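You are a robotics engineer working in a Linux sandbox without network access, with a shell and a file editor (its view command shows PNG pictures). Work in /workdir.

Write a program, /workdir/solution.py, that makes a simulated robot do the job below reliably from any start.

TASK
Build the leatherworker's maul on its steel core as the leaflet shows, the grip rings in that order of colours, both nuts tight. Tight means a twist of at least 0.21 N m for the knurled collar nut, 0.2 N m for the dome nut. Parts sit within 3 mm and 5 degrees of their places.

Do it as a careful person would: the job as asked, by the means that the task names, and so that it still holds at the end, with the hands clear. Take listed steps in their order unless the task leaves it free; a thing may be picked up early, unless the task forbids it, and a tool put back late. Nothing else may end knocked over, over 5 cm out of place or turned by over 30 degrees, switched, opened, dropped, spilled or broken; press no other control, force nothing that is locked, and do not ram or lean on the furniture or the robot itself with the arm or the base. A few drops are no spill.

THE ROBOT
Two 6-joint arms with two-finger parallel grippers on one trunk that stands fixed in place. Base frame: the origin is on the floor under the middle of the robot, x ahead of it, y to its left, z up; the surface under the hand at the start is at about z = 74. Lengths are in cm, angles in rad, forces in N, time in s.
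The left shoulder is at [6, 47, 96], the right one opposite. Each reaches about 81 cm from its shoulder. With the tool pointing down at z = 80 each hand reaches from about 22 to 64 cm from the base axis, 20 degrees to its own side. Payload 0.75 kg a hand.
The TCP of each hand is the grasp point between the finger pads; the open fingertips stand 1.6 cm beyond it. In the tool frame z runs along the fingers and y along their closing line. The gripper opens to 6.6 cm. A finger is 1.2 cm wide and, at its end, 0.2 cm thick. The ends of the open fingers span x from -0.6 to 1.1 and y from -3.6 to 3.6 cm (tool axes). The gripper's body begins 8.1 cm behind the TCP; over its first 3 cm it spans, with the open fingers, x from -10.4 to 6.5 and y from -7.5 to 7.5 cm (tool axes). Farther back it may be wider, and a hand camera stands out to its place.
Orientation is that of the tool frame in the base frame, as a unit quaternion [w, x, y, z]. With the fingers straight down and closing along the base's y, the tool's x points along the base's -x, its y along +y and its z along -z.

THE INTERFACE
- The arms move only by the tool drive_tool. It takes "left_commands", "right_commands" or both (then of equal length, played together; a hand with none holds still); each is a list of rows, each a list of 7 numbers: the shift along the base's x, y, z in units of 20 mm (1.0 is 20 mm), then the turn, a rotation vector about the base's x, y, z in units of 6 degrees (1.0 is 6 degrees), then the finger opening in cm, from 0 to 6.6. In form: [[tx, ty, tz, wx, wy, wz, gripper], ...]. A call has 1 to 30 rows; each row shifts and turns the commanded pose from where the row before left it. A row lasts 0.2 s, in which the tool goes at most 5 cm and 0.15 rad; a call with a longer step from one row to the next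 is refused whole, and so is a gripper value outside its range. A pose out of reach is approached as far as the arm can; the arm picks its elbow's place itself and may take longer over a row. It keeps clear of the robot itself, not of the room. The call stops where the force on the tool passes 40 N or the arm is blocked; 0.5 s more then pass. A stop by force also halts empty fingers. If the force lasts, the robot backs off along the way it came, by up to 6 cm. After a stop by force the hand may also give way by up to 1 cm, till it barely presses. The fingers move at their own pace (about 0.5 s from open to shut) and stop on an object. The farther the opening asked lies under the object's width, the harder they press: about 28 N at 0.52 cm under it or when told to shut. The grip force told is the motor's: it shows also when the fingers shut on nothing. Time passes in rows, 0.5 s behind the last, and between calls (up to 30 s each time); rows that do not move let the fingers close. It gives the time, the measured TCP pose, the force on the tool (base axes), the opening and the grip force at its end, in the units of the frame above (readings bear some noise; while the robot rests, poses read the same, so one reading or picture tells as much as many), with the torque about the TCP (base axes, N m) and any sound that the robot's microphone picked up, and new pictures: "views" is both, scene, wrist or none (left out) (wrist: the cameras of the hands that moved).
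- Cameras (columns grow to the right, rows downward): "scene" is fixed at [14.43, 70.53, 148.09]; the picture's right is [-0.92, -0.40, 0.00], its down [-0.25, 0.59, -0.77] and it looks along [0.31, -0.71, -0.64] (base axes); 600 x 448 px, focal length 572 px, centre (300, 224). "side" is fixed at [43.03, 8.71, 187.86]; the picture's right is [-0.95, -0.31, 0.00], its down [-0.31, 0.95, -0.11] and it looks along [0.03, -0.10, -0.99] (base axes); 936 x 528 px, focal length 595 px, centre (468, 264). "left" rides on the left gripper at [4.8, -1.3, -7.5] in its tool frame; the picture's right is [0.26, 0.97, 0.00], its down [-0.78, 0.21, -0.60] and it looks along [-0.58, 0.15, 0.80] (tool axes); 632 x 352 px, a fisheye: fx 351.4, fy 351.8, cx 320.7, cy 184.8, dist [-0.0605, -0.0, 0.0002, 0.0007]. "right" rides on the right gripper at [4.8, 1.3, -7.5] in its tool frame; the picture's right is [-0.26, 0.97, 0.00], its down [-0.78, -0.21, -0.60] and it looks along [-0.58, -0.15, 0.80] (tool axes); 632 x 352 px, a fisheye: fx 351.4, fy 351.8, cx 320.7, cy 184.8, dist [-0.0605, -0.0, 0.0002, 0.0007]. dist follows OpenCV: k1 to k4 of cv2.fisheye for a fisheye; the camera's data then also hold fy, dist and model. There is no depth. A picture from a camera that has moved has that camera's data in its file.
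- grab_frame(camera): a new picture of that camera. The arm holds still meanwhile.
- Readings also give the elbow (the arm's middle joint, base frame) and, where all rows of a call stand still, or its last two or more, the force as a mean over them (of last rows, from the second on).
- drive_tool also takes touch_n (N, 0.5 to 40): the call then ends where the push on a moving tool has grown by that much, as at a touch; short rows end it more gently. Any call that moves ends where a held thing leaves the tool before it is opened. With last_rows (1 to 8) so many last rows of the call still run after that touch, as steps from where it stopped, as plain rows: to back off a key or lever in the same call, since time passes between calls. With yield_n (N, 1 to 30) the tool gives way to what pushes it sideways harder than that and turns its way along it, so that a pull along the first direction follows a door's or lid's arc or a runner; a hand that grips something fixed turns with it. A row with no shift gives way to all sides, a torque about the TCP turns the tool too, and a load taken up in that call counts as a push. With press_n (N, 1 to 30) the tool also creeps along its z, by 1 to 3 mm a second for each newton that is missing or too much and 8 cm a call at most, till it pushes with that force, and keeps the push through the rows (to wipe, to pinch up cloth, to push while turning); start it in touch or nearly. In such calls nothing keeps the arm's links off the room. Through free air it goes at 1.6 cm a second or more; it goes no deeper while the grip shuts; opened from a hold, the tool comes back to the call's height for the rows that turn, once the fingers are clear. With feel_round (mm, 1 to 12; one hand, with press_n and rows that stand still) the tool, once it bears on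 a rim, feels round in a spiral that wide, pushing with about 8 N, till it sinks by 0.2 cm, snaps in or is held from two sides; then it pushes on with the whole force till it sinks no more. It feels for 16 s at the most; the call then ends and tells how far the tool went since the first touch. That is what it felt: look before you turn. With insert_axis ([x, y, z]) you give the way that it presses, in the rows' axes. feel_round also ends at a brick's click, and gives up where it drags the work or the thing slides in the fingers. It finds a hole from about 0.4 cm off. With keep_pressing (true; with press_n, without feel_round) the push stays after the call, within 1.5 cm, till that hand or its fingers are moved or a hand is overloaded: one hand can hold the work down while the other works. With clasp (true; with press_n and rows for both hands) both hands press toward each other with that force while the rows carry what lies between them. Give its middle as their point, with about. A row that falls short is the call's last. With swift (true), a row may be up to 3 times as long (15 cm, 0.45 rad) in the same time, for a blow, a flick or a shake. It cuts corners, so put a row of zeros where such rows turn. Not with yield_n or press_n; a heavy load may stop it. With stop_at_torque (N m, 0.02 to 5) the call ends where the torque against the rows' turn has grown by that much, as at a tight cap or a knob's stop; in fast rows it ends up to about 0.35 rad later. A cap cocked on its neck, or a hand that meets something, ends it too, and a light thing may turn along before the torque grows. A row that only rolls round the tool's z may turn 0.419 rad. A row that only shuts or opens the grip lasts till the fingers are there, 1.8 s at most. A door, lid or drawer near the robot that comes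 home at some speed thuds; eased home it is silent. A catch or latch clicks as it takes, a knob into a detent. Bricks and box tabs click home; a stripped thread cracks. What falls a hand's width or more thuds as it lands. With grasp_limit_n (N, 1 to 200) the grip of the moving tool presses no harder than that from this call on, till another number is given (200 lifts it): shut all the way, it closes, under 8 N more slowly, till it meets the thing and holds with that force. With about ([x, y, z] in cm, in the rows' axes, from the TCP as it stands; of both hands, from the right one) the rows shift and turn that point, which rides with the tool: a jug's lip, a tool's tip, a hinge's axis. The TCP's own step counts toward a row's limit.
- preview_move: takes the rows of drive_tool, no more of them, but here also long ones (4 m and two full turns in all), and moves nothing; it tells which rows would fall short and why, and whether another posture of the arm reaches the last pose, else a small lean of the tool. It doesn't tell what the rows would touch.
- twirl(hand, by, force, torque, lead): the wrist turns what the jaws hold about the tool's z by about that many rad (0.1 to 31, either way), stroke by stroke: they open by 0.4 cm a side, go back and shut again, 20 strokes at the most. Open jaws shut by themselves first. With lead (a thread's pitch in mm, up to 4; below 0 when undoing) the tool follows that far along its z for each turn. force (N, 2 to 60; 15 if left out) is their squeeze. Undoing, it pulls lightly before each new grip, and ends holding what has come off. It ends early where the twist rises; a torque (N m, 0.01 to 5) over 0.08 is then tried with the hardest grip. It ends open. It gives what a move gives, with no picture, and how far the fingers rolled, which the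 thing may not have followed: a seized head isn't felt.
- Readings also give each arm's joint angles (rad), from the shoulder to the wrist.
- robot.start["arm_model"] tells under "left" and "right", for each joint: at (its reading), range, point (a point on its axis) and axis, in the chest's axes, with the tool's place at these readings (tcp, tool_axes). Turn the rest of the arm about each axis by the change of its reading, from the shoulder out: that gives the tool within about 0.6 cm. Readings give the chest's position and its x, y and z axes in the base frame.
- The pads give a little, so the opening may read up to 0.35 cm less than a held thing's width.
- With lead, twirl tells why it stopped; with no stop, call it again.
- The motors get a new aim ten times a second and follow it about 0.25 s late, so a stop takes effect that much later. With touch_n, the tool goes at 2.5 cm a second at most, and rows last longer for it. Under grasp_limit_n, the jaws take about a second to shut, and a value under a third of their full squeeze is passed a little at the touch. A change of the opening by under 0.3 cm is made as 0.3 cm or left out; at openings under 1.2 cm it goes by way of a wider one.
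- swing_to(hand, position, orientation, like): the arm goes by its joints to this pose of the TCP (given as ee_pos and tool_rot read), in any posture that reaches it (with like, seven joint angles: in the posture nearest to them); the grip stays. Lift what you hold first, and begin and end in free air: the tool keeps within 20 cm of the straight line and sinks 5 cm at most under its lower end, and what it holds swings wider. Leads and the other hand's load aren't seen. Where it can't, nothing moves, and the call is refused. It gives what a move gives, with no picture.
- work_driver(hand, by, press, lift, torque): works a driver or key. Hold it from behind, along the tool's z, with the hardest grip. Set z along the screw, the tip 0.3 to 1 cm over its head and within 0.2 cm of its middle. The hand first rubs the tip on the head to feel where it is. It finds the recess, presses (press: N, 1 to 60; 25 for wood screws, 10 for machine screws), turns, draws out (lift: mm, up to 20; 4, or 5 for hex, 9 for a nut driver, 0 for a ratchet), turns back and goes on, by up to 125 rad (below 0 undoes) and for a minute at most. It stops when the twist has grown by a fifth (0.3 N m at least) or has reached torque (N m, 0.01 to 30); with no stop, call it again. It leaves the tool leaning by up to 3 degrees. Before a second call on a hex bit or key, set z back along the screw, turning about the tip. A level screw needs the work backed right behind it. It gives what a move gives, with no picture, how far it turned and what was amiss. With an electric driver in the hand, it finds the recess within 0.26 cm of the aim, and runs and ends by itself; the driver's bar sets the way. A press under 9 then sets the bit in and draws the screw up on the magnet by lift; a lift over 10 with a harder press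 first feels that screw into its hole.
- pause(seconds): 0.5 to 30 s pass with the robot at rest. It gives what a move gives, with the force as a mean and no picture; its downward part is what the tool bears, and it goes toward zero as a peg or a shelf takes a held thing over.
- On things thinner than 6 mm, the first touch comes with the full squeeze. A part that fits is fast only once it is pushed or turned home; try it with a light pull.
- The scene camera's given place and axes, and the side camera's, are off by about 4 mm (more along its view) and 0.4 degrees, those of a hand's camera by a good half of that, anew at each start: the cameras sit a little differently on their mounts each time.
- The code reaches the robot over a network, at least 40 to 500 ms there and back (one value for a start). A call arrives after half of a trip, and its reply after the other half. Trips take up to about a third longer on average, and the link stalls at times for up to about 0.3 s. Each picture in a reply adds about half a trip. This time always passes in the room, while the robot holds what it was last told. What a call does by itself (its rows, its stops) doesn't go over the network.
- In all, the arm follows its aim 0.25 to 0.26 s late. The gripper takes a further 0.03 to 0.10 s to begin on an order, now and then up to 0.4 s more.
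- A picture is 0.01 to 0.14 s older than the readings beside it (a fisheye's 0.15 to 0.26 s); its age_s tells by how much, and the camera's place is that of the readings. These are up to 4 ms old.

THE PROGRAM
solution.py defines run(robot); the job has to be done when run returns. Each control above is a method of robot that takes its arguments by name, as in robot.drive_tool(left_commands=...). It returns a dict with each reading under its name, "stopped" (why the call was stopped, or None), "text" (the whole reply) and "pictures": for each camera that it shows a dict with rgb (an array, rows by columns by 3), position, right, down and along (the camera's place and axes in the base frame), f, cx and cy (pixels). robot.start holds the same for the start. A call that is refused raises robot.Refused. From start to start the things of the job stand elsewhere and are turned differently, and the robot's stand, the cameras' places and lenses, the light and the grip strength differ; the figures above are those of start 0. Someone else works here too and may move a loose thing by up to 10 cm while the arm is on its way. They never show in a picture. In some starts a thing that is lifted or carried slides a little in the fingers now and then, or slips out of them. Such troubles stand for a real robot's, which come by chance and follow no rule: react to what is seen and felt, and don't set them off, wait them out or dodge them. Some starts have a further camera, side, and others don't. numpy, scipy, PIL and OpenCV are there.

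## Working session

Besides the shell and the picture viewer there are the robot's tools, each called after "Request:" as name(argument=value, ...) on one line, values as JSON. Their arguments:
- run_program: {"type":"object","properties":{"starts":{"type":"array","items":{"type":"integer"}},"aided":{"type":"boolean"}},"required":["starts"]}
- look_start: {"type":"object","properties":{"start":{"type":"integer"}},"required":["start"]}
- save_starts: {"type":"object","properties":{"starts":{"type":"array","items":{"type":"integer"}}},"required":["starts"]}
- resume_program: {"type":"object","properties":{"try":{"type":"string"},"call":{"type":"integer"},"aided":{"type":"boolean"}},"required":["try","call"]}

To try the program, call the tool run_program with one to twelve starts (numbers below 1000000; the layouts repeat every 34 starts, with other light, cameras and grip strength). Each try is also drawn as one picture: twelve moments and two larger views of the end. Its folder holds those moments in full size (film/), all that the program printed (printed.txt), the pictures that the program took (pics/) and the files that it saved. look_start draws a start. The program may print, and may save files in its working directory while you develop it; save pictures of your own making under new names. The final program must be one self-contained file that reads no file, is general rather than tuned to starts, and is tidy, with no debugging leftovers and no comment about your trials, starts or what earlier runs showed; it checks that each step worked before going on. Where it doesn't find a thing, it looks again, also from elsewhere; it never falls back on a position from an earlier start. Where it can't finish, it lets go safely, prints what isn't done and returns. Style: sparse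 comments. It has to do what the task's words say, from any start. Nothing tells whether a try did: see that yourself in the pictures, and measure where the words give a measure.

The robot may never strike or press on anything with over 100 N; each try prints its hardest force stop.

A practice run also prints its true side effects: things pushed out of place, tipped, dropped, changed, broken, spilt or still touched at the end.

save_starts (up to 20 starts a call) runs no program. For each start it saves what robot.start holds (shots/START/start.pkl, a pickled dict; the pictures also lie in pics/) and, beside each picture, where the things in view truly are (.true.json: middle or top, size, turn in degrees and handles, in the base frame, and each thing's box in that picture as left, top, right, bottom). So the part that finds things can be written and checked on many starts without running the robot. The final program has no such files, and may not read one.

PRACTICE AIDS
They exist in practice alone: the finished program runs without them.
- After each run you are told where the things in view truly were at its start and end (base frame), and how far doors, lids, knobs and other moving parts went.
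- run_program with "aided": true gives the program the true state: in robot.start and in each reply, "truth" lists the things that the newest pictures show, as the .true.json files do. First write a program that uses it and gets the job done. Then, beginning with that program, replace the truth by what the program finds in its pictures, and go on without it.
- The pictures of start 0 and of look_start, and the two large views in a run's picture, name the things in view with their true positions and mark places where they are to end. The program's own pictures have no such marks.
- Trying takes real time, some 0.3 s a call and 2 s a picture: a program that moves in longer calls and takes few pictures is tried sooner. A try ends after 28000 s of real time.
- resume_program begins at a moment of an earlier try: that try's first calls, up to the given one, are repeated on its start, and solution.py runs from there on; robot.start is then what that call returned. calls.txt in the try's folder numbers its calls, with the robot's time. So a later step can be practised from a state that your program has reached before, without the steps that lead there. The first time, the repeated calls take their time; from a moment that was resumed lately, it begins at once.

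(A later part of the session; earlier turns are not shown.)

Request:
run_program(starts=[34,38,50,43,60,41,5,55,65,58], aided=true)

```text
start 34: the program ran to its end; ended at 2416 s after 1186 calls; force stops 0; side effects: none; picture: runs/017_start34/film.png
truly, at the start (base frame, cm): maul head middle [61.4, 9.3, 78.5], turned -111.0 degrees; head plate middle [52.8, 9.4, 75.6], turned 115.0 degrees; leather grip ring middle [43.4, 0.8, 75.7], turned 146.0 degrees; leather grip ring middle [39.4, 27.6, 75.7], turned -46.0 degrees; leather grip ring middle [42.4, -5.4, 75.7], turned -6.0 degrees; leather grip ring middle [56.9, 31.8, 75.7], turned 120.0 degrees; leather grip ring middle [42.9, 16.1, 75.7], turned -43.0 degrees; leather grip ring middle [50.7, -18.2, 75.7], turned 13.0 degrees; leather grip ring middle [32.3, 13.4, 74.5], turned 107.0 degrees; leather grip ring middle [57.8, -1.4, 75.7], turned 136.0 degrees; leather grip ring middle [46.7, 29.4, 75.7], turned -125.0 degrees; brass pommel middle [38.5, -17.1, 75.3], turned -30.0 degrees; knurled collar nut middle [47.1, -26.5, 75.9], turned 38.0 degrees; dome nut middle [71.2, -34.2, 75.0], turned -18.0 degrees; maul core middle [51.0, -3.5, 86.0], turned -90.0 degrees; maul board middle [53.0, -3.5, 74.9], turned -90.0 degrees
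truly, at the end (base frame, cm): maul head middle [51.0, -3.5, 79.5], turned 138.0 degrees; head plate middle [51.0, -3.6, 83.2], turned 119.0 degrees; leather grip ring middle [50.9, -3.5, 85.5], turned 131.0 degrees; leather grip ring middle [51.0, -3.6, 86.6], turned -77.0 degrees; leather grip ring middle [50.9, -3.6, 89.9], turned -20.0 degrees; leather grip ring middle [50.9, -3.6, 91.0], turned 94.0 degrees; leather grip ring middle [50.9, -3.6, 92.1], turned -70.0 degrees; leather grip ring middle [50.9, -3.5, 88.8], turned -10.0 degrees; leather grip ring middle [51.0, -3.6, 87.7], turned 84.0 degrees; leather grip ring middle [50.9, -3.6, 93.2], turned 51.0 degrees; leather grip ring middle [50.9, -3.5, 94.3], turned 158.0 degrees; brass pommel middle [51.0, -3.5, 95.3], turned -172.0 degrees; knurled collar nut middle [50.9, -3.6, 84.3], turned 4.0 degrees; dome nut middle [50.9, -3.6, 96.8], turned 47.0 degrees; duster middle [54.5, 48.6, 75.9], its own corners [[48.0, 41.7, 74.2], [44.4, 50.0, 75.1], [61.9, 48.8, 74.1], [58.1, 40.1, 74.1]], 24% lying open
truly, parts that move: brown mailer right inner wall turns from 90 (shut) to 0 (open) degrees: 0 at the start, 0 to 0 on the way, 0 at the end
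The maul is built and both nuts are tight.

start 38: the program ran to its end; ended at 1498 s after 867 calls; force stops 0; side effects: none; picture: runs/017_start38/film.png
truly, at the start (base frame, cm): maul head middle [33.5, -12.6, 76.8], turned 85.0 degrees; head plate middle [43.1, 8.5, 75.6], turned 29.0 degrees; leather grip ring middle [61.2, -5.7, 75.7], turned 65.0 degrees; leather grip ring middle [55.2, 16.7, 75.7], turned 7.0 degrees; leather grip ring middle [67.9, -28.3, 75.3], turned -28.0 degrees; leather grip ring middle [44.9, 31.5, 75.7], turned -17.0 degrees; leather grip ring middle [59.1, 35.0, 75.5], turned 82.0 degrees; leather grip ring middle [59.7, -26.3, 75.7], turned -120.0 degrees; leather grip ring middle [55.0, 27.4, 75.7], turned 16.0 degrees; leather grip ring middle [53.9, -25.1, 75.7], turned -56.0 degrees; leather grip ring middle [44.6, 18.7, 75.7], turned 101.0 degrees; brass pommel middle [49.6, -12.9, 75.6], turned 158.0 degrees; knurled collar nut middle [39.3, -27.7, 75.9], turned 90.0 degrees; dome nut middle [39.3, -3.2, 76.2], turned -15.0 degrees; maul core middle [51.0, -3.5, 86.0], turned -90.0 degrees; maul board middle [53.0, -3.5, 74.9], turned -90.0 degrees
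truly, at the end (base frame, cm): maul head middle [51.0, -3.5, 79.5], turned 139.0 degrees; head plate middle [51.0, -3.6, 83.2], turned 27.0 degrees; leather grip ring middle [51.0, -3.6, 85.5], turned 26.0 degrees; leather grip ring middle [51.0, -3.5, 93.2], turned -54.0 degrees; leather grip ring middle [51.0, -3.5, 87.7], turned 51.0 degrees; leather grip ring middle [51.0, -3.5, 91.0], turned -24.0 degrees; leather grip ring middle [51.0, -3.5, 92.1], turned -62.0 degrees; leather grip ring middle [51.0, -3.5, 88.8], turned -113.0 degrees; leather grip ring middle [51.0, -3.5, 89.9], turned -49.0 degrees; leather grip ring middle [51.0, -3.6, 86.6], turned -27.0 degrees; leather grip ring middle [50.9, -3.5, 94.3], turned 27.0 degrees; brass pommel middle [50.9, -3.6, 95.3], turned 143.0 degrees; knurled collar nut middle [51.0, -3.5, 84.3], turned 74.0 degrees; dome nut middle [51.0, -3.5, 96.8], turned -66.0 degrees; balm tin middle [42.5, 64.6, 74.8], turned -85.0 degrees; brown mailer right inner wall middle [42.7, 74.2, 74.1], turned to 0.0 degrees (shut 90.0, open 0.0)
truly, parts that move: brown mailer right inner wall turns from 90 (shut) to 0 (open) degrees: 0 at the start, 0 to 0 on the way, 0 at the end
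The maul is built and both nuts are tight.

start 50: the program ran to its end; ended at 1618 s after 868 calls; force stops 0; side effects: none; picture: runs/017_start50/film.png
truly, at the start (base frame, cm): maul head middle [61.8, 6.2, 78.5], turned 65.0 degrees; head plate middle [38.2, 11.0, 75.3], turned 163.0 degrees; leather grip ring middle [58.9, -28.2, 75.7], turned -139.0 degrees; leather grip ring middle [43.2, 26.2, 75.7], turned 180.0 degrees; leather grip ring middle [39.1, -10.4, 75.7], turned 127.0 degrees; leather grip ring middle [42.1, 17.5, 75.7], turned 5.0 degrees; leather grip ring middle [42.4, 32.2, 75.7], turned 35.0 degrees; leather grip ring middle [46.0, -32.9, 75.7], turned 120.0 degrees; leather grip ring middle [53.9, 32.8, 75.7], turned 160.0 degrees; leather grip ring middle [65.0, -26.1, 75.7], turned 28.0 degrees; leather grip ring middle [32.6, 27.6, 74.5], turned 111.0 degrees; brass pommel middle [52.5, -23.9, 75.6], turned -159.0 degrees; knurled collar nut middle [37.4, 4.1, 75.6], turned 88.0 degrees; dome nut middle [42.3, -22.5, 76.2], turned 25.0 degrees; maul core middle [51.0, -3.5, 86.0], turned -90.0 degrees; maul board middle [53.0, -3.5, 74.9], turned -90.0 degrees
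truly, at the end (base frame, cm): maul head middle [51.0, -3.6, 79.5], turned -131.0 degrees; head plate middle [51.0, -3.6, 83.2], turned -51.0 degrees; leather grip ring middle [51.0, -3.5, 85.5], turned -138.0 degrees; leather grip ring middle [30.8, 4.6, 74.5], turned 150.0 degrees; leather grip ring middle [50.9, -3.6, 87.7], turned 102.0 degrees; leather grip ring middle [42.1, 17.5, 75.7], turned 5.0 degrees; leather grip ring middle [42.4, 32.2, 75.7], turned 35.0 degrees; leather grip ring middle [51.0, -3.6, 88.8], turned 144.0 degrees; leather grip ring middle [51.0, -3.5, 89.9], turned -162.0 degrees; leather grip ring middle [50.9, -3.6, 86.6], turned 72.0 degrees; leather grip ring middle [32.6, 27.6, 74.5], turned 111.0 degrees; brass pommel middle [52.5, -23.9, 75.6], turned -159.0 degrees; knurled collar nut middle [51.0, -3.6, 84.3], turned -82.0 degrees; dome nut middle [42.3, -22.5, 76.2], turned 25.0 degrees; balm tin middle [42.5, 64.6, 74.8], turned -85.0 degrees; brown mailer right inner wall middle [42.7, 74.2, 74.1], turned to 0.0 degrees (shut 90.0, open 0.0)
truly, parts that move: brown mailer right inner wall turns from 90 (shut) to 0 (open) degrees: 0 at the start, 0 to 0 on the way, 0 at the end
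Stopped: no hand can get at the red ring. Not done: red ring, beige ring, brown ring, black ring, pommel, dome nut.

start 43: the program ran to its end; ended at 1809 s after 1014 calls; force stops 1, the hardest at 65 N; side effects: none; picture: runs/017_start43/film.png
truly, at the start (base frame, cm): maul head middle [60.4, -23.5, 78.5], turned 166.0 degrees; head plate middle [54.3, 4.4, 75.6], turned -73.0 degrees; leather grip ring middle [43.4, -25.4, 75.4], turned 87.0 degrees; leather grip ring middle [46.7, 22.2, 75.7], turned 163.0 degrees; leather grip ring middle [64.7, -41.2, 75.7], turned 120.0 degrees; leather grip ring middle [61.7, 25.0, 75.5], turned 20.0 degrees; leather grip ring middle [53.7, 19.4, 75.7], turned -93.0 degrees; leather grip ring middle [62.4, -9.6, 75.7], turned -170.0 degrees; leather grip ring middle [46.6, 16.5, 75.7], turned 163.0 degrees; leather grip ring middle [43.4, -17.9, 75.4], turned -178.0 degrees; leather grip ring middle [60.5, 7.0, 75.7], turned 94.0 degrees; brass pommel middle [71.1, -44.4, 75.6], turned -87.0 degrees; knurled collar nut middle [48.2, -22.1, 75.9], turned 2.0 degrees; dome nut middle [51.6, -31.3, 76.2], turned -146.0 degrees; maul core middle [56.0, -13.5, 86.0], turned -90.0 degrees; maul board middle [58.0, -13.5, 74.9], turned -90.0 degrees
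truly, at the end (base frame, cm): maul head middle [56.0, -13.5, 79.5], turned 121.0 degrees; head plate middle [56.0, -13.5, 83.2], turned -99.0 degrees; leather grip ring middle [56.1, -13.5, 94.3], turned -101.0 degrees; leather grip ring middle [56.0, -13.6, 93.2], turned 137.0 degrees; leather grip ring middle [56.0, -13.5, 87.7], turned 135.0 degrees; leather grip ring middle [56.0, -13.6, 91.0], turned -100.0 degrees; leather grip ring middle [56.0, -13.6, 89.9], turned -148.0 degrees; leather grip ring middle [56.0, -13.5, 88.8], turned -131.0 degrees; leather grip ring middle [56.0, -13.6, 92.1], turned 106.0 degrees; leather grip ring middle [56.0, -13.5, 86.6], turned 168.0 degrees; leather grip ring middle [56.0, -13.5, 85.5], turned 109.0 degrees; brass pommel middle [56.1, -13.5, 95.3], turned -64.0 degrees; knurled collar nut middle [56.0, -13.5, 84.3], turned -43.0 degrees; dome nut middle [56.0, -13.5, 96.8], turned -138.0 degrees; balm tin middle [47.5, 54.6, 74.8], turned -85.0 degrees; brown mailer right front ear middle [38.5, 73.6, 74.1], turned to -0.0 degrees (shut 90.0, open 0.0)
truly, parts that move: brown mailer right front ear turns from 90 (shut) to 0 (open) degrees: -0 at the start, -0 to -0 on the way, -0 at the end; brown mailer right inner wall turns from 90 (shut) to 0 (open) degrees: 0 at the start, 0 to 0 on the way, 0 at the end
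The maul is built and both nuts are tight.

start 60: the program ran to its end; ended at 2151 s after 1131 calls; force stops 0; side effects: none; picture: runs/017_start60/film.png
truly, at the start (base frame, cm): maul head middle [38.0, 4.6, 76.8], turned -88.0 degrees; head plate middle [47.4, -10.7, 75.6], turned -139.0 degrees; leather grip ring middle [52.0, -35.8, 75.7], turned -166.0 degrees; leather grip ring middle [53.3, 29.1, 75.7], turned -75.0 degrees; leather grip ring middle [60.1, -37.9, 75.7], turned 84.0 degrees; leather grip ring middle [56.8, 22.4, 75.7], turned 30.0 degrees; leather grip ring middle [43.4, 20.0, 75.4], turned -68.0 degrees; leather grip ring middle [71.6, -39.7, 75.7], turned -50.0 degrees; leather grip ring middle [62.7, 27.3, 75.7], turned -4.0 degrees; leather grip ring middle [63.7, -13.9, 75.7], turned -59.0 degrees; leather grip ring middle [58.0, 11.7, 75.7], turned 22.0 degrees; brass pommel middle [57.7, -24.5, 75.6], turned -67.0 degrees; knurled collar nut middle [54.5, -17.1, 75.9], turned -17.0 degrees; dome nut middle [64.5, -3.6, 76.2], turned 97.0 degrees; maul core middle [56.0, -8.5, 86.0], turned -90.0 degrees; maul board middle [58.0, -8.5, 74.9], turned -90.0 degrees
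truly, at the end (base frame, cm): maul head middle [55.9, -8.5, 79.5], turned -167.0 degrees; head plate middle [55.9, -8.5, 83.2], turned 18.0 degrees; leather grip ring middle [55.9, -8.5, 85.5], turned -170.0 degrees; leather grip ring middle [53.2, 29.1, 75.7], turned -75.0 degrees; leather grip ring middle [55.8, -8.6, 87.7], turned 112.0 degrees; leather grip ring middle [55.9, -8.6, 91.0], turned -32.0 degrees; leather grip ring middle [33.0, 3.6, 74.5], turned -104.0 degrees; leather grip ring middle [55.8, -8.6, 88.8], turned -43.0 degrees; leather grip ring middle [55.9, -8.6, 89.9], turned -16.0 degrees; leather grip ring middle [55.8, -8.5, 86.6], turned -71.0 degrees; leather grip ring middle [57.9, 11.7, 75.7], turned 22.0 degrees; brass pommel middle [57.6, -24.5, 75.6], turned -67.0 degrees; knurled collar nut middle [55.9, -8.5, 84.3], turned -38.0 degrees; dome nut middle [64.4, -3.6, 76.2], turned 97.0 degrees; balm tin middle [47.5, 59.6, 74.8], turned -85.0 degrees; brown mailer right inner wall middle [47.7, 69.2, 74.1], turned to 0.0 degrees (shut 90.0, open 0.0)
truly, parts that move: brown mailer right inner wall turns from 90 (shut) to 0 (open) degrees: 0 at the start, 0 to 0 on the way, 0 at the end; brown mailer right front ear turns from 90 (shut) to 0 (open) degrees: -0 at the start, -0 to -0 on the way, -0 at the end
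Stopped: the beige ring isn't where it was. Not done: beige ring, brown ring, black ring, pommel, dome nut.

start 41: the program ran to its end; ended at 1086 s after 419 calls; force stops 0; side effects: none; picture: runs/017_start41/film.png
truly, at the start (base frame, cm): maul head middle [40.6, -16.2, 78.5], turned -37.0 degrees; head plate middle [60.5, -17.9, 75.6], turned 63.0 degrees; leather grip ring middle [40.5, -8.1, 75.7], turned 88.0 degrees; leather grip ring middle [50.2, 14.3, 75.7], turned -54.0 degrees; leather grip ring middle [43.2, -41.2, 75.7], turned 47.0 degrees; leather grip ring middle [46.4, 5.3, 75.7], turned 129.0 degrees; leather grip ring middle [44.2, 24.4, 75.7], turned 70.0 degrees; leather grip ring middle [64.9, -42.9, 75.7], turned -62.0 degrees; leather grip ring middle [50.5, 21.7, 75.7], turned 135.0 degrees; leather grip ring middle [49.1, -44.9, 75.7], turned 85.0 degrees; leather grip ring middle [53.8, 5.8, 75.7], turned 31.0 degrees; brass pommel middle [59.9, -1.6, 75.6], turned 178.0 degrees; knurled collar nut middle [58.2, -9.3, 75.9], turned 11.0 degrees; dome nut middle [40.0, -31.8, 76.2], turned 81.0 degrees; maul core middle [51.0, -13.5, 86.0], turned -90.0 degrees; maul board middle [53.0, -13.5, 74.9], turned -90.0 degrees
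truly, at the end (base frame, cm): maul head middle [40.6, -16.2, 78.5], turned -37.0 degrees; head plate middle [56.8, -23.1, 75.6], turned 62.0 degrees; leather grip ring middle [40.5, -8.1, 75.7], turned 88.0 degrees; leather grip ring middle [50.2, 14.3, 75.7], turned -54.0 degrees; leather grip ring middle [43.2, -41.2, 75.7], turned 47.0 degrees; leather grip ring middle [46.4, 5.3, 75.7], turned 129.0 degrees; leather grip ring middle [44.2, 24.4, 75.7], turned 70.0 degrees; leather grip ring middle [64.9, -42.9, 75.7], turned -62.0 degrees; leather grip ring middle [50.5, 21.7, 75.7], turned 135.0 degrees; leather grip ring middle [49.1, -44.9, 75.7], turned 85.0 degrees; leather grip ring middle [53.8, 5.8, 75.7], turned 31.0 degrees; brass pommel middle [59.9, -1.6, 75.6], turned 178.0 degrees; knurled collar nut middle [55.0, -27.6, 75.9], turned -23.0 degrees; dome nut middle [40.0, -31.8, 76.2], turned 81.0 degrees; balm tin middle [42.5, 54.6, 74.8], turned -85.0 degrees; brown mailer right inner wall middle [42.7, 64.2, 74.1], turned to 0.0 degrees (shut 90.0, open 0.0)
truly, parts that move: brown mailer right inner wall turns from 90 (shut) to 0 (open) degrees: 0 at the start, 0 to 0 on the way, 0 at the end
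Stopped: no head is found. Not done: head, plate, collar nut, black ring, brown ring, beige ring, red ring, beige ring, red ring, beige ring, brown ring, black ring, pommel, dome nut.

start 5: the program ran to its end; ended at 1528 s after 894 calls; force stops 0; side effects: none; picture: runs/017_start5/film.png
truly, at the start (base frame, cm): maul head middle [61.9, 6.5, 78.5], turned 149.0 degrees; head plate middle [42.8, 8.1, 75.6], turned 25.0 degrees; leather grip ring middle [56.1, -20.9, 75.7], turned 37.0 degrees; leather grip ring middle [47.1, 22.2, 75.7], turned 165.0 degrees; leather grip ring middle [40.3, -32.6, 75.7], turned -144.0 degrees; leather grip ring middle [39.1, 25.4, 75.7], turned -165.0 degrees; leather grip ring middle [44.5, 32.6, 75.7], turned -7.0 degrees; leather grip ring middle [46.6, -34.4, 75.7], turned 10.0 degrees; leather grip ring middle [42.1, 14.9, 75.7], turned 35.0 degrees; leather grip ring middle [65.9, -32.6, 75.7], turned 165.0 degrees; leather grip ring middle [56.3, 31.7, 75.7], turned 67.0 degrees; brass pommel middle [49.8, 2.9, 75.6], turned 148.0 degrees; knurled collar nut middle [46.2, -10.1, 75.9], turned 61.0 degrees; dome nut middle [44.1, 0.6, 76.2], turned -46.0 degrees; maul core middle [51.0, -3.5, 86.0], turned -90.0 degrees; maul board middle [53.0, -3.5, 74.9], turned -90.0 degrees
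truly, at the end (base frame, cm): maul head middle [51.1, -3.5, 79.5], turned -6.0 degrees; head plate middle [51.1, -3.5, 83.2], turned 25.0 degrees; leather grip ring middle [51.1, -3.5, 85.5], turned 49.0 degrees; leather grip ring middle [51.1, -3.5, 93.2], turned 99.0 degrees; leather grip ring middle [51.0, -3.5, 87.7], turned -106.0 degrees; leather grip ring middle [51.1, -3.5, 91.0], turned 140.0 degrees; leather grip ring middle [51.1, -3.5, 92.1], turned -24.0 degrees; leather grip ring middle [51.1, -3.5, 88.8], turned 17.0 degrees; leather grip ring middle [51.1, -3.5, 89.9], turned -2.0 degrees; leather grip ring middle [51.1, -3.4, 86.6], turned -155.0 degrees; leather grip ring middle [51.1, -3.5, 94.3], turned 27.0 degrees; brass pommel middle [51.1, -3.5, 95.3], turned -154.0 degrees; knurled collar nut middle [51.0, -3.5, 84.3], turned 121.0 degrees; dome nut middle [51.0, -3.5, 96.8], turned -149.0 degrees; balm tin middle [42.5, 64.6, 74.8], turned -85.0 degrees; duster middle [54.5, 48.6, 75.9], its own corners [[47.9, 41.8, 74.2], [44.4, 50.1, 75.1], [61.9, 48.8, 74.1], [58.0, 40.1, 74.1]], 24% lying open
truly, parts that move: brown mailer right inner wall turns from 90 (shut) to 0 (open) degrees: 0 at the start, 0 to 0 on the way, 0 at the end
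The maul is built and both nuts are tight.

start 55: the program ran to its end; ended at 1355 s after 694 calls; force stops 0; side effects: maul core tipped; picture: runs/017_start55/film.png
truly, at the start (base frame, cm): maul head middle [62.0, -4.6, 78.5], turned -134.0 degrees; head plate middle [52.5, -27.3, 75.6], turned 22.0 degrees; leather grip ring middle [40.8, -30.0, 75.7], turned 172.0 degrees; leather grip ring middle [46.0, 21.5, 75.7], turned -150.0 degrees; leather grip ring middle [37.1, -22.1, 74.5], turned -4.0 degrees; leather grip ring middle [58.0, 20.7, 75.7], turned 0.0 degrees; leather grip ring middle [44.4, 5.6, 75.7], turned -2.0 degrees; leather grip ring middle [39.7, -38.1, 75.7], turned 169.0 degrees; leather grip ring middle [41.8, 14.8, 75.7], turned -35.0 degrees; leather grip ring middle [40.9, -7.3, 75.7], turned 139.0 degrees; leather grip ring middle [53.6, 9.2, 75.7], turned 11.0 degrees; brass pommel middle [64.6, -41.0, 75.6], turned -76.0 degrees; knurled collar nut middle [52.9, -7.1, 75.9], turned -101.0 degrees; dome nut middle [60.0, -19.6, 76.2], turned -90.0 degrees; maul core middle [51.0, -13.5, 86.0], turned -90.0 degrees; maul board middle [53.0, -13.5, 74.9], turned -90.0 degrees
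truly, at the end (base frame, cm): maul head middle [45.0, -10.0, 78.2], turned -126.0 degrees; head plate middle [41.8, -8.1, 78.0], turned 60.0 degrees; leather grip ring middle [40.8, -30.0, 75.7], turned 172.0 degrees; leather grip ring middle [46.0, 21.5, 75.7], turned -150.0 degrees; leather grip ring middle [37.3, -24.6, 74.5], turned 14.0 degrees; leather grip ring middle [58.0, 20.7, 75.7], turned 0.0 degrees; leather grip ring middle [44.4, 5.6, 75.7], turned -2.0 degrees; leather grip ring middle [39.7, -38.1, 75.7], turned 169.0 degrees; leather grip ring middle [41.8, 14.8, 75.7], turned -35.0 degrees; leather grip ring middle [40.3, -6.9, 75.7], turned 141.0 degrees; leather grip ring middle [53.6, 9.2, 75.7], turned 11.0 degrees; brass pommel middle [64.6, -41.0, 75.6], turned -76.0 degrees; knurled collar nut middle [40.9, -7.5, 77.9], turned -136.0 degrees; dome nut middle [60.0, -19.6, 76.2], turned -90.0 degrees; balm tin middle [42.5, 54.6, 74.8], turned -85.0 degrees; leather coin purse middle [55.5, 54.6, 74.8], turned -4.0 degrees
truly, parts that move: brown mailer right inner wall turns from 90 (shut) to 0 (open) degrees: 0 at the start, 0 to 0 on the way, 0 at the end
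Stopped: no collar nut is found. Not done: collar nut, black ring, brown ring, beige ring, red ring, beige ring, red ring, beige ring, brown ring, black ring, pommel, dome nut.

start 65: the program ran to its end; ended at 1228 s after 594 calls; force stops 0; side effects: maul ring is still touched; picture: runs/017_start65/film.png
truly, at the start (base frame, cm): maul head middle [61.3, -5.0, 78.5], turned 104.0 degrees; head plate middle [48.9, -1.5, 75.6], turned -80.0 degrees; leather grip ring middle [42.0, -30.2, 75.7], turned -6.0 degrees; leather grip ring middle [40.5, 15.9, 75.7], turned -149.0 degrees; leather grip ring middle [66.9, -34.5, 75.7], turned 47.0 degrees; leather grip ring middle [57.7, 29.3, 75.7], turned -70.0 degrees; leather grip ring middle [56.4, 20.8, 75.7], turned 8.0 degrees; leather grip ring middle [46.8, -22.8, 75.7], turned -161.0 degrees; leather grip ring middle [57.7, 14.8, 75.7], turned -19.0 degrees; leather grip ring middle [44.7, -14.2, 75.7], turned -5.0 degrees; leather grip ring middle [41.3, 26.6, 75.7], turned -65.0 degrees; brass pommel middle [58.9, -15.6, 75.6], turned 108.0 degrees; knurled collar nut middle [41.0, -21.1, 75.9], turned -156.0 degrees; dome nut middle [64.7, -40.4, 76.2], turned -45.0 degrees; maul core middle [51.0, -8.5, 86.0], turned -90.0 degrees; maul board middle [53.0, -8.5, 74.9], turned -90.0 degrees
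truly, at the end (base frame, cm): maul head middle [51.0, -8.5, 79.5], turned 113.0 degrees; head plate middle [51.0, -8.5, 83.2], turned -130.0 degrees; leather grip ring middle [40.2, -38.0, 118.5], turned -69.0 degrees; leather grip ring middle [40.5, 15.9, 75.7], turned -149.0 degrees; leather grip ring middle [66.9, -34.5, 75.7], turned 47.0 degrees; leather grip ring middle [57.7, 29.3, 75.7], turned -70.0 degrees; leather grip ring middle [56.4, 20.8, 75.7], turned 8.0 degrees; leather grip ring middle [46.8, -22.8, 75.7], turned -161.0 degrees; leather grip ring middle [57.7, 14.8, 75.7], turned -19.0 degrees; leather grip ring middle [44.7, -14.2, 75.7], turned -5.0 degrees; leather grip ring middle [41.3, 26.6, 75.7], turned -65.0 degrees; brass pommel middle [58.9, -15.6, 75.6], turned 108.0 degrees; knurled collar nut middle [51.0, -8.5, 84.3], turned -135.0 degrees; dome nut middle [64.7, -40.4, 76.2], turned -45.0 degrees; balm tin middle [42.5, 59.6, 74.8], turned -85.0 degrees; brown mailer right inner wall middle [42.7, 69.2, 74.1], turned to 0.0 degrees (shut 90.0, open 0.0)
truly, parts that move: brown mailer right inner wall turns from 90 (shut) to 0 (open) degrees: 0 at the start, 0 to 0 on the way, 0 at the end
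While letting go: a place is out of the right arm's reach.
Stopped: a place is out of the right arm's reach. Not done: black ring, brown ring, beige ring, red ring, beige ring, red ring, beige ring, brown ring, black ring, pommel, dome nut.

start 58: the program ran to its end; ended at 1270 s after 853 calls; force stops 1, the hardest at 163 N; side effects: maul core tipped; picture: runs/017_start58/film.png
truly, at the start (base frame, cm): maul head middle [33.9, 4.6, 76.8], turned -93.0 degrees; head plate middle [55.6, 4.0, 75.6], turned -101.0 degrees; leather grip ring middle [36.8, -30.4, 74.5], turned -173.0 degrees; leather grip ring middle [46.7, 28.8, 75.7], turned 31.0 degrees; leather grip ring middle [52.6, -13.6, 75.7], turned -66.0 degrees; leather grip ring middle [53.3, 31.3, 75.7], turned -62.0 degrees; leather grip ring middle [48.8, 22.0, 75.7], turned 54.0 degrees; leather grip ring middle [56.1, -22.9, 75.7], turned 156.0 degrees; leather grip ring middle [58.9, 31.8, 75.7], turned -15.0 degrees; leather grip ring middle [44.7, -28.4, 75.7], turned 163.0 degrees; leather grip ring middle [38.2, 15.9, 75.3], turned 132.0 degrees; brass pommel middle [42.9, -2.9, 75.6], turned 65.0 degrees; knurled collar nut middle [37.1, -13.0, 74.7], turned 63.0 degrees; dome nut middle [70.5, -32.6, 75.0], turned 26.0 degrees; maul core middle [51.0, -3.5, 86.0], turned -90.0 degrees; maul board middle [53.0, -3.5, 74.9], turned -90.0 degrees
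truly, at the end (base frame, cm): maul head middle [54.4, 4.6, 78.0], turned 160.0 degrees; head plate middle [56.0, 8.7, 77.8], turned 159.0 degrees; leather grip ring middle [36.6, -30.4, 74.5], turned -172.0 degrees; leather grip ring middle [46.7, 28.8, 75.7], turned 31.0 degrees; leather grip ring middle [52.6, -13.6, 75.7], turned -66.0 degrees; leather grip ring middle [53.3, 31.3, 75.7], turned -62.0 degrees; leather grip ring middle [48.8, 22.0, 75.7], turned 54.0 degrees; leather grip ring middle [56.1, -22.9, 75.7], turned 156.0 degrees; leather grip ring middle [58.9, 31.8, 75.7], turned -15.0 degrees; leather grip ring middle [44.7, -28.4, 75.7], turned 163.0 degrees; leather grip ring middle [38.2, 15.9, 75.3], turned 132.0 degrees; brass pommel middle [42.9, -2.9, 75.6], turned 65.0 degrees; knurled collar nut middle [56.4, 9.9, 77.9], turned 160.0 degrees; dome nut middle [70.5, -32.6, 75.0], turned 26.0 degrees; maul board middle [53.0, -3.5, 74.9], turned -90.0 degrees; duster middle [54.5, 48.6, 75.9], its own corners [[47.9, 41.8, 74.2], [44.4, 50.1, 75.1], [61.9, 48.8, 74.1], [58.0, 40.1, 74.1]], 24% lying open
truly, parts that move: brown mailer right inner wall turns from 90 (shut) to 0 (open) degrees: 0 at the start, 0 to 0 on the way, 0 at the end
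Stopped: no collar nut is found. Not done: collar nut, black ring, brown ring, beige ring, red ring, beige ring, red ring, beige ring, brown ring, black ring, pommel, dome nut.
```

```bash
cd /workdir; for s in 55 58; do echo == $s; awk '/^fetch collar/{p=1} p' runs/017_start$s/log.txt | grep -v '^   \[\|^  File\|^    [a-z~^ ]*[~^(]\|stock' | sed -E 's/\(.(plate|pommel|head|ring)., \[[^]]*\], [^)]*\)//g' | awk '/^sweep/{p=1} p' | grep -v '^ foot' | cut -c1-170 | awk '/MISHAP/{n++} n<2' | tail -32; done
```

```text
== 55
      T [ 41.46 -14.66  84.49] [('core', [48.6, -11.9, 86.3], 16, -97.0), ('nut', [49.0, -12.2, 84.7], 16, -52.0)]
      T [23.97 40.08 99.93] [('tin', [42.5, 54.6, 74.8], 0, -85.0), ]
      T [ 39.96  41.95 100.87] [('duster', [54.5, 38.6, 75.9], None, None), ('tin', [42.5, 54.6, 74.8], 0, -85.0)]
      T [ 52.06  40.   101.  ] [('duster', [54.5, 38.6, 75.9], None, None), ('purse', [55.5, 54.6, 74.8], 0, -4.0)]
      T [ 38.02  22.16 102.1 ] [, ]
      T [ 33.05   6.96 101.11] [, ]
      T [24.01 18.03 98.01] [, ]
      T [29.95 14.1  91.99] [, ]
      T [30.99 33.05 90.  ] [, ]
      T [ 20.19 -37.75  96.77] [, ]
      T [ 36.24 -39.71  97.6 ] [, ]
      T [ 48.03 -37.57  97.43] [, ]
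      T [ 34.09 -19.74  98.71] [('core', [48.6, -11.9, 86.3], 16, -97.0), ('nut', [49.0, -12.2, 84.7], 16, -52.0)]
      T [29.29 -4.63 97.85] [('core', [48.6, -11.9, 86.3], 16, -97.0), ('nut', [49.0, -12.2, 84.7], 16, -52.0)]
      T [ 20.17 -15.74  94.46] [, ]
      T [ 26.61 -11.38  88.94] [, ]
      T [ 26.95 -30.58  86.5 ] [, ]
      T [ 23.51 -48.56  85.31] [, ]
      T [ 25.4  -32.41  85.32] [, ]
      T [ 27.68 -13.74  85.35] [, ]
      T [27.19 17.44 86.68] [, ]
      T [25.12 34.16 86.6 ] [, ]
      T [ 39.65 -48.91  85.36] [, ]
      T [ 40.87 -31.45  86.41] [, ]
      T [40.2  -5.11 85.77] [('core', [48.4, -9.9, 86.2], 25, -101.0), ('nut', [48.8, -10.5, 84.7], 25, -54.0)]
      T [41.64 15.48 86.73] [, ]
      T [40.41 32.43 86.69] [, ('duster', [54.5, 38.6, 75.9], None, None)]
      T [ 55.65 -49.04  85.55] [, ]
      T [ 56.58 -31.15  85.44] [('nut', [60.0, -19.6, 76.2], 0, -90.0), ]
      T [ 55.54 -15.29  83.04] [('nut', [60.0, -19.6, 76.2], 0, -90.0), ]
      T [54.81 15.54 83.9 ] [, ]
      T [56.29 31.64 86.75] [('duster', [54.5, 38.6, 75.9], None, None), ]
== 58
      T [43.22 -6.59 85.38] [, ]
      T [23.93 39.97 99.89] [, ]
      T [ 39.99  42.18 100.96] [, ('duster', [54.5, 48.6, 75.9], None, None)]
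      T [ 52.01  40.04 101.01] [('duster', [54.5, 48.6, 75.9], None, None), ]
      T [ 37.96  22.01 102.3 ] [, ]
      T [ 32.84   7.32 100.74] [, ]
      T [24.11 18.03 97.76] [, ]
      T [29.92 14.1  91.95] [, ]
      T [31.03 33.05 89.98] [, ]
      T [ 20.72 -38.14  97.19] [, ]
      T [ 36.82 -39.93  98.29] [, ]
      T [ 48.72 -37.98  98.56] [, ]
      T [ 34.59 -20.15  99.39] [, ]
      T [29.67 -5.23 98.39] [, ]
      T [ 20.8  -15.97  95.08] [, ]
      T [ 26.62 -12.21  89.2 ] [, ]
      T [ 27.68 -31.24  87.13] [, ]
      T [ 24.25 -46.12  86.12] [, ]
      T [ 21.63 -32.27  83.76] [, ]
      T [ 20.77 -30.18  82.78] [, ]
      T [31.47 15.86 88.74] [, ]
      T [29.46 34.91 89.18] [, ]
      T [ 20.86 -29.98  82.82] [, ]
      T [ 20.86 -29.98  82.82] [, ]
      T [ 20.86 -29.98  82.82] [, ]
      T [46.04 15.53 88.8 ] [, ]
      T [44.56 33.7  89.02] [, ]
      T [ 20.86 -29.97  82.8 ] [, ]
      T [ 20.86 -29.97  82.8 ] [, ]
      T [ 20.86 -29.97  82.8 ] [, ]
      T [57.01 14.32 86.6 ] [('core', [56.6, 10.5, 77.9], 90, -20.0), ('nut', [56.4, 9.9, 77.9], 90, 160.0)]
      T [60.35 33.15 88.85] [, ]
```

```bash
cd /workdir; for s in 34 38 50 43 60 41 5 55 65 58; do echo "== $s"; grep -h 'Mishap:\|Trouble:\|Error' runs/017_start$s/log.txt | cut -c12-150 | uniq -c; done
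```

```text
== 34
      1 Mishap: the head has slipped out
      1 Mishap: the fingers don't get round the head
      1 Mishap: something lies under the brown ring
== 38
== 50
      1 Mishap: the left arm was stopped: stopped in row 5 (left hand): the held thing left the tool; the commanded pose is now the measured one
      7 Mishap: no hand can get at the red ring
== 43
      2 Mishap: the red ring isn't between the fingers
      1 Mishap: the fingers don't get round the collar nut
      1 Mishap: the collar nut isn't where it was
      1 Mishap: the right arm was stopped: stopped in row 3 (right hand): the force on the tool passed its limit at 65 N (the readings are from aft
== 60
      3 Mishap: the beige ring isn't where it was
      4 Mishap: the red ring isn't where it was
      7 Mishap: the beige ring isn't where it was
== 41
      7 Mishap: no head is found
== 5
== 55
      1 Mishap: the collar nut isn't seen in its place
      6 Mishap: no collar nut is found
== 65
      1 Mishap: no hand can get at the plate
      1 Mishap: the plate isn't where it was
      1 Mishap: no hand can get at the plate
      1 Mishap: the plate isn't where it was
      7 Mishap: a place is out of the right arm's reach
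== 58
      1 Mishap: the collar nut doesn't come tight
      6 Mishap: no collar nut is found
```

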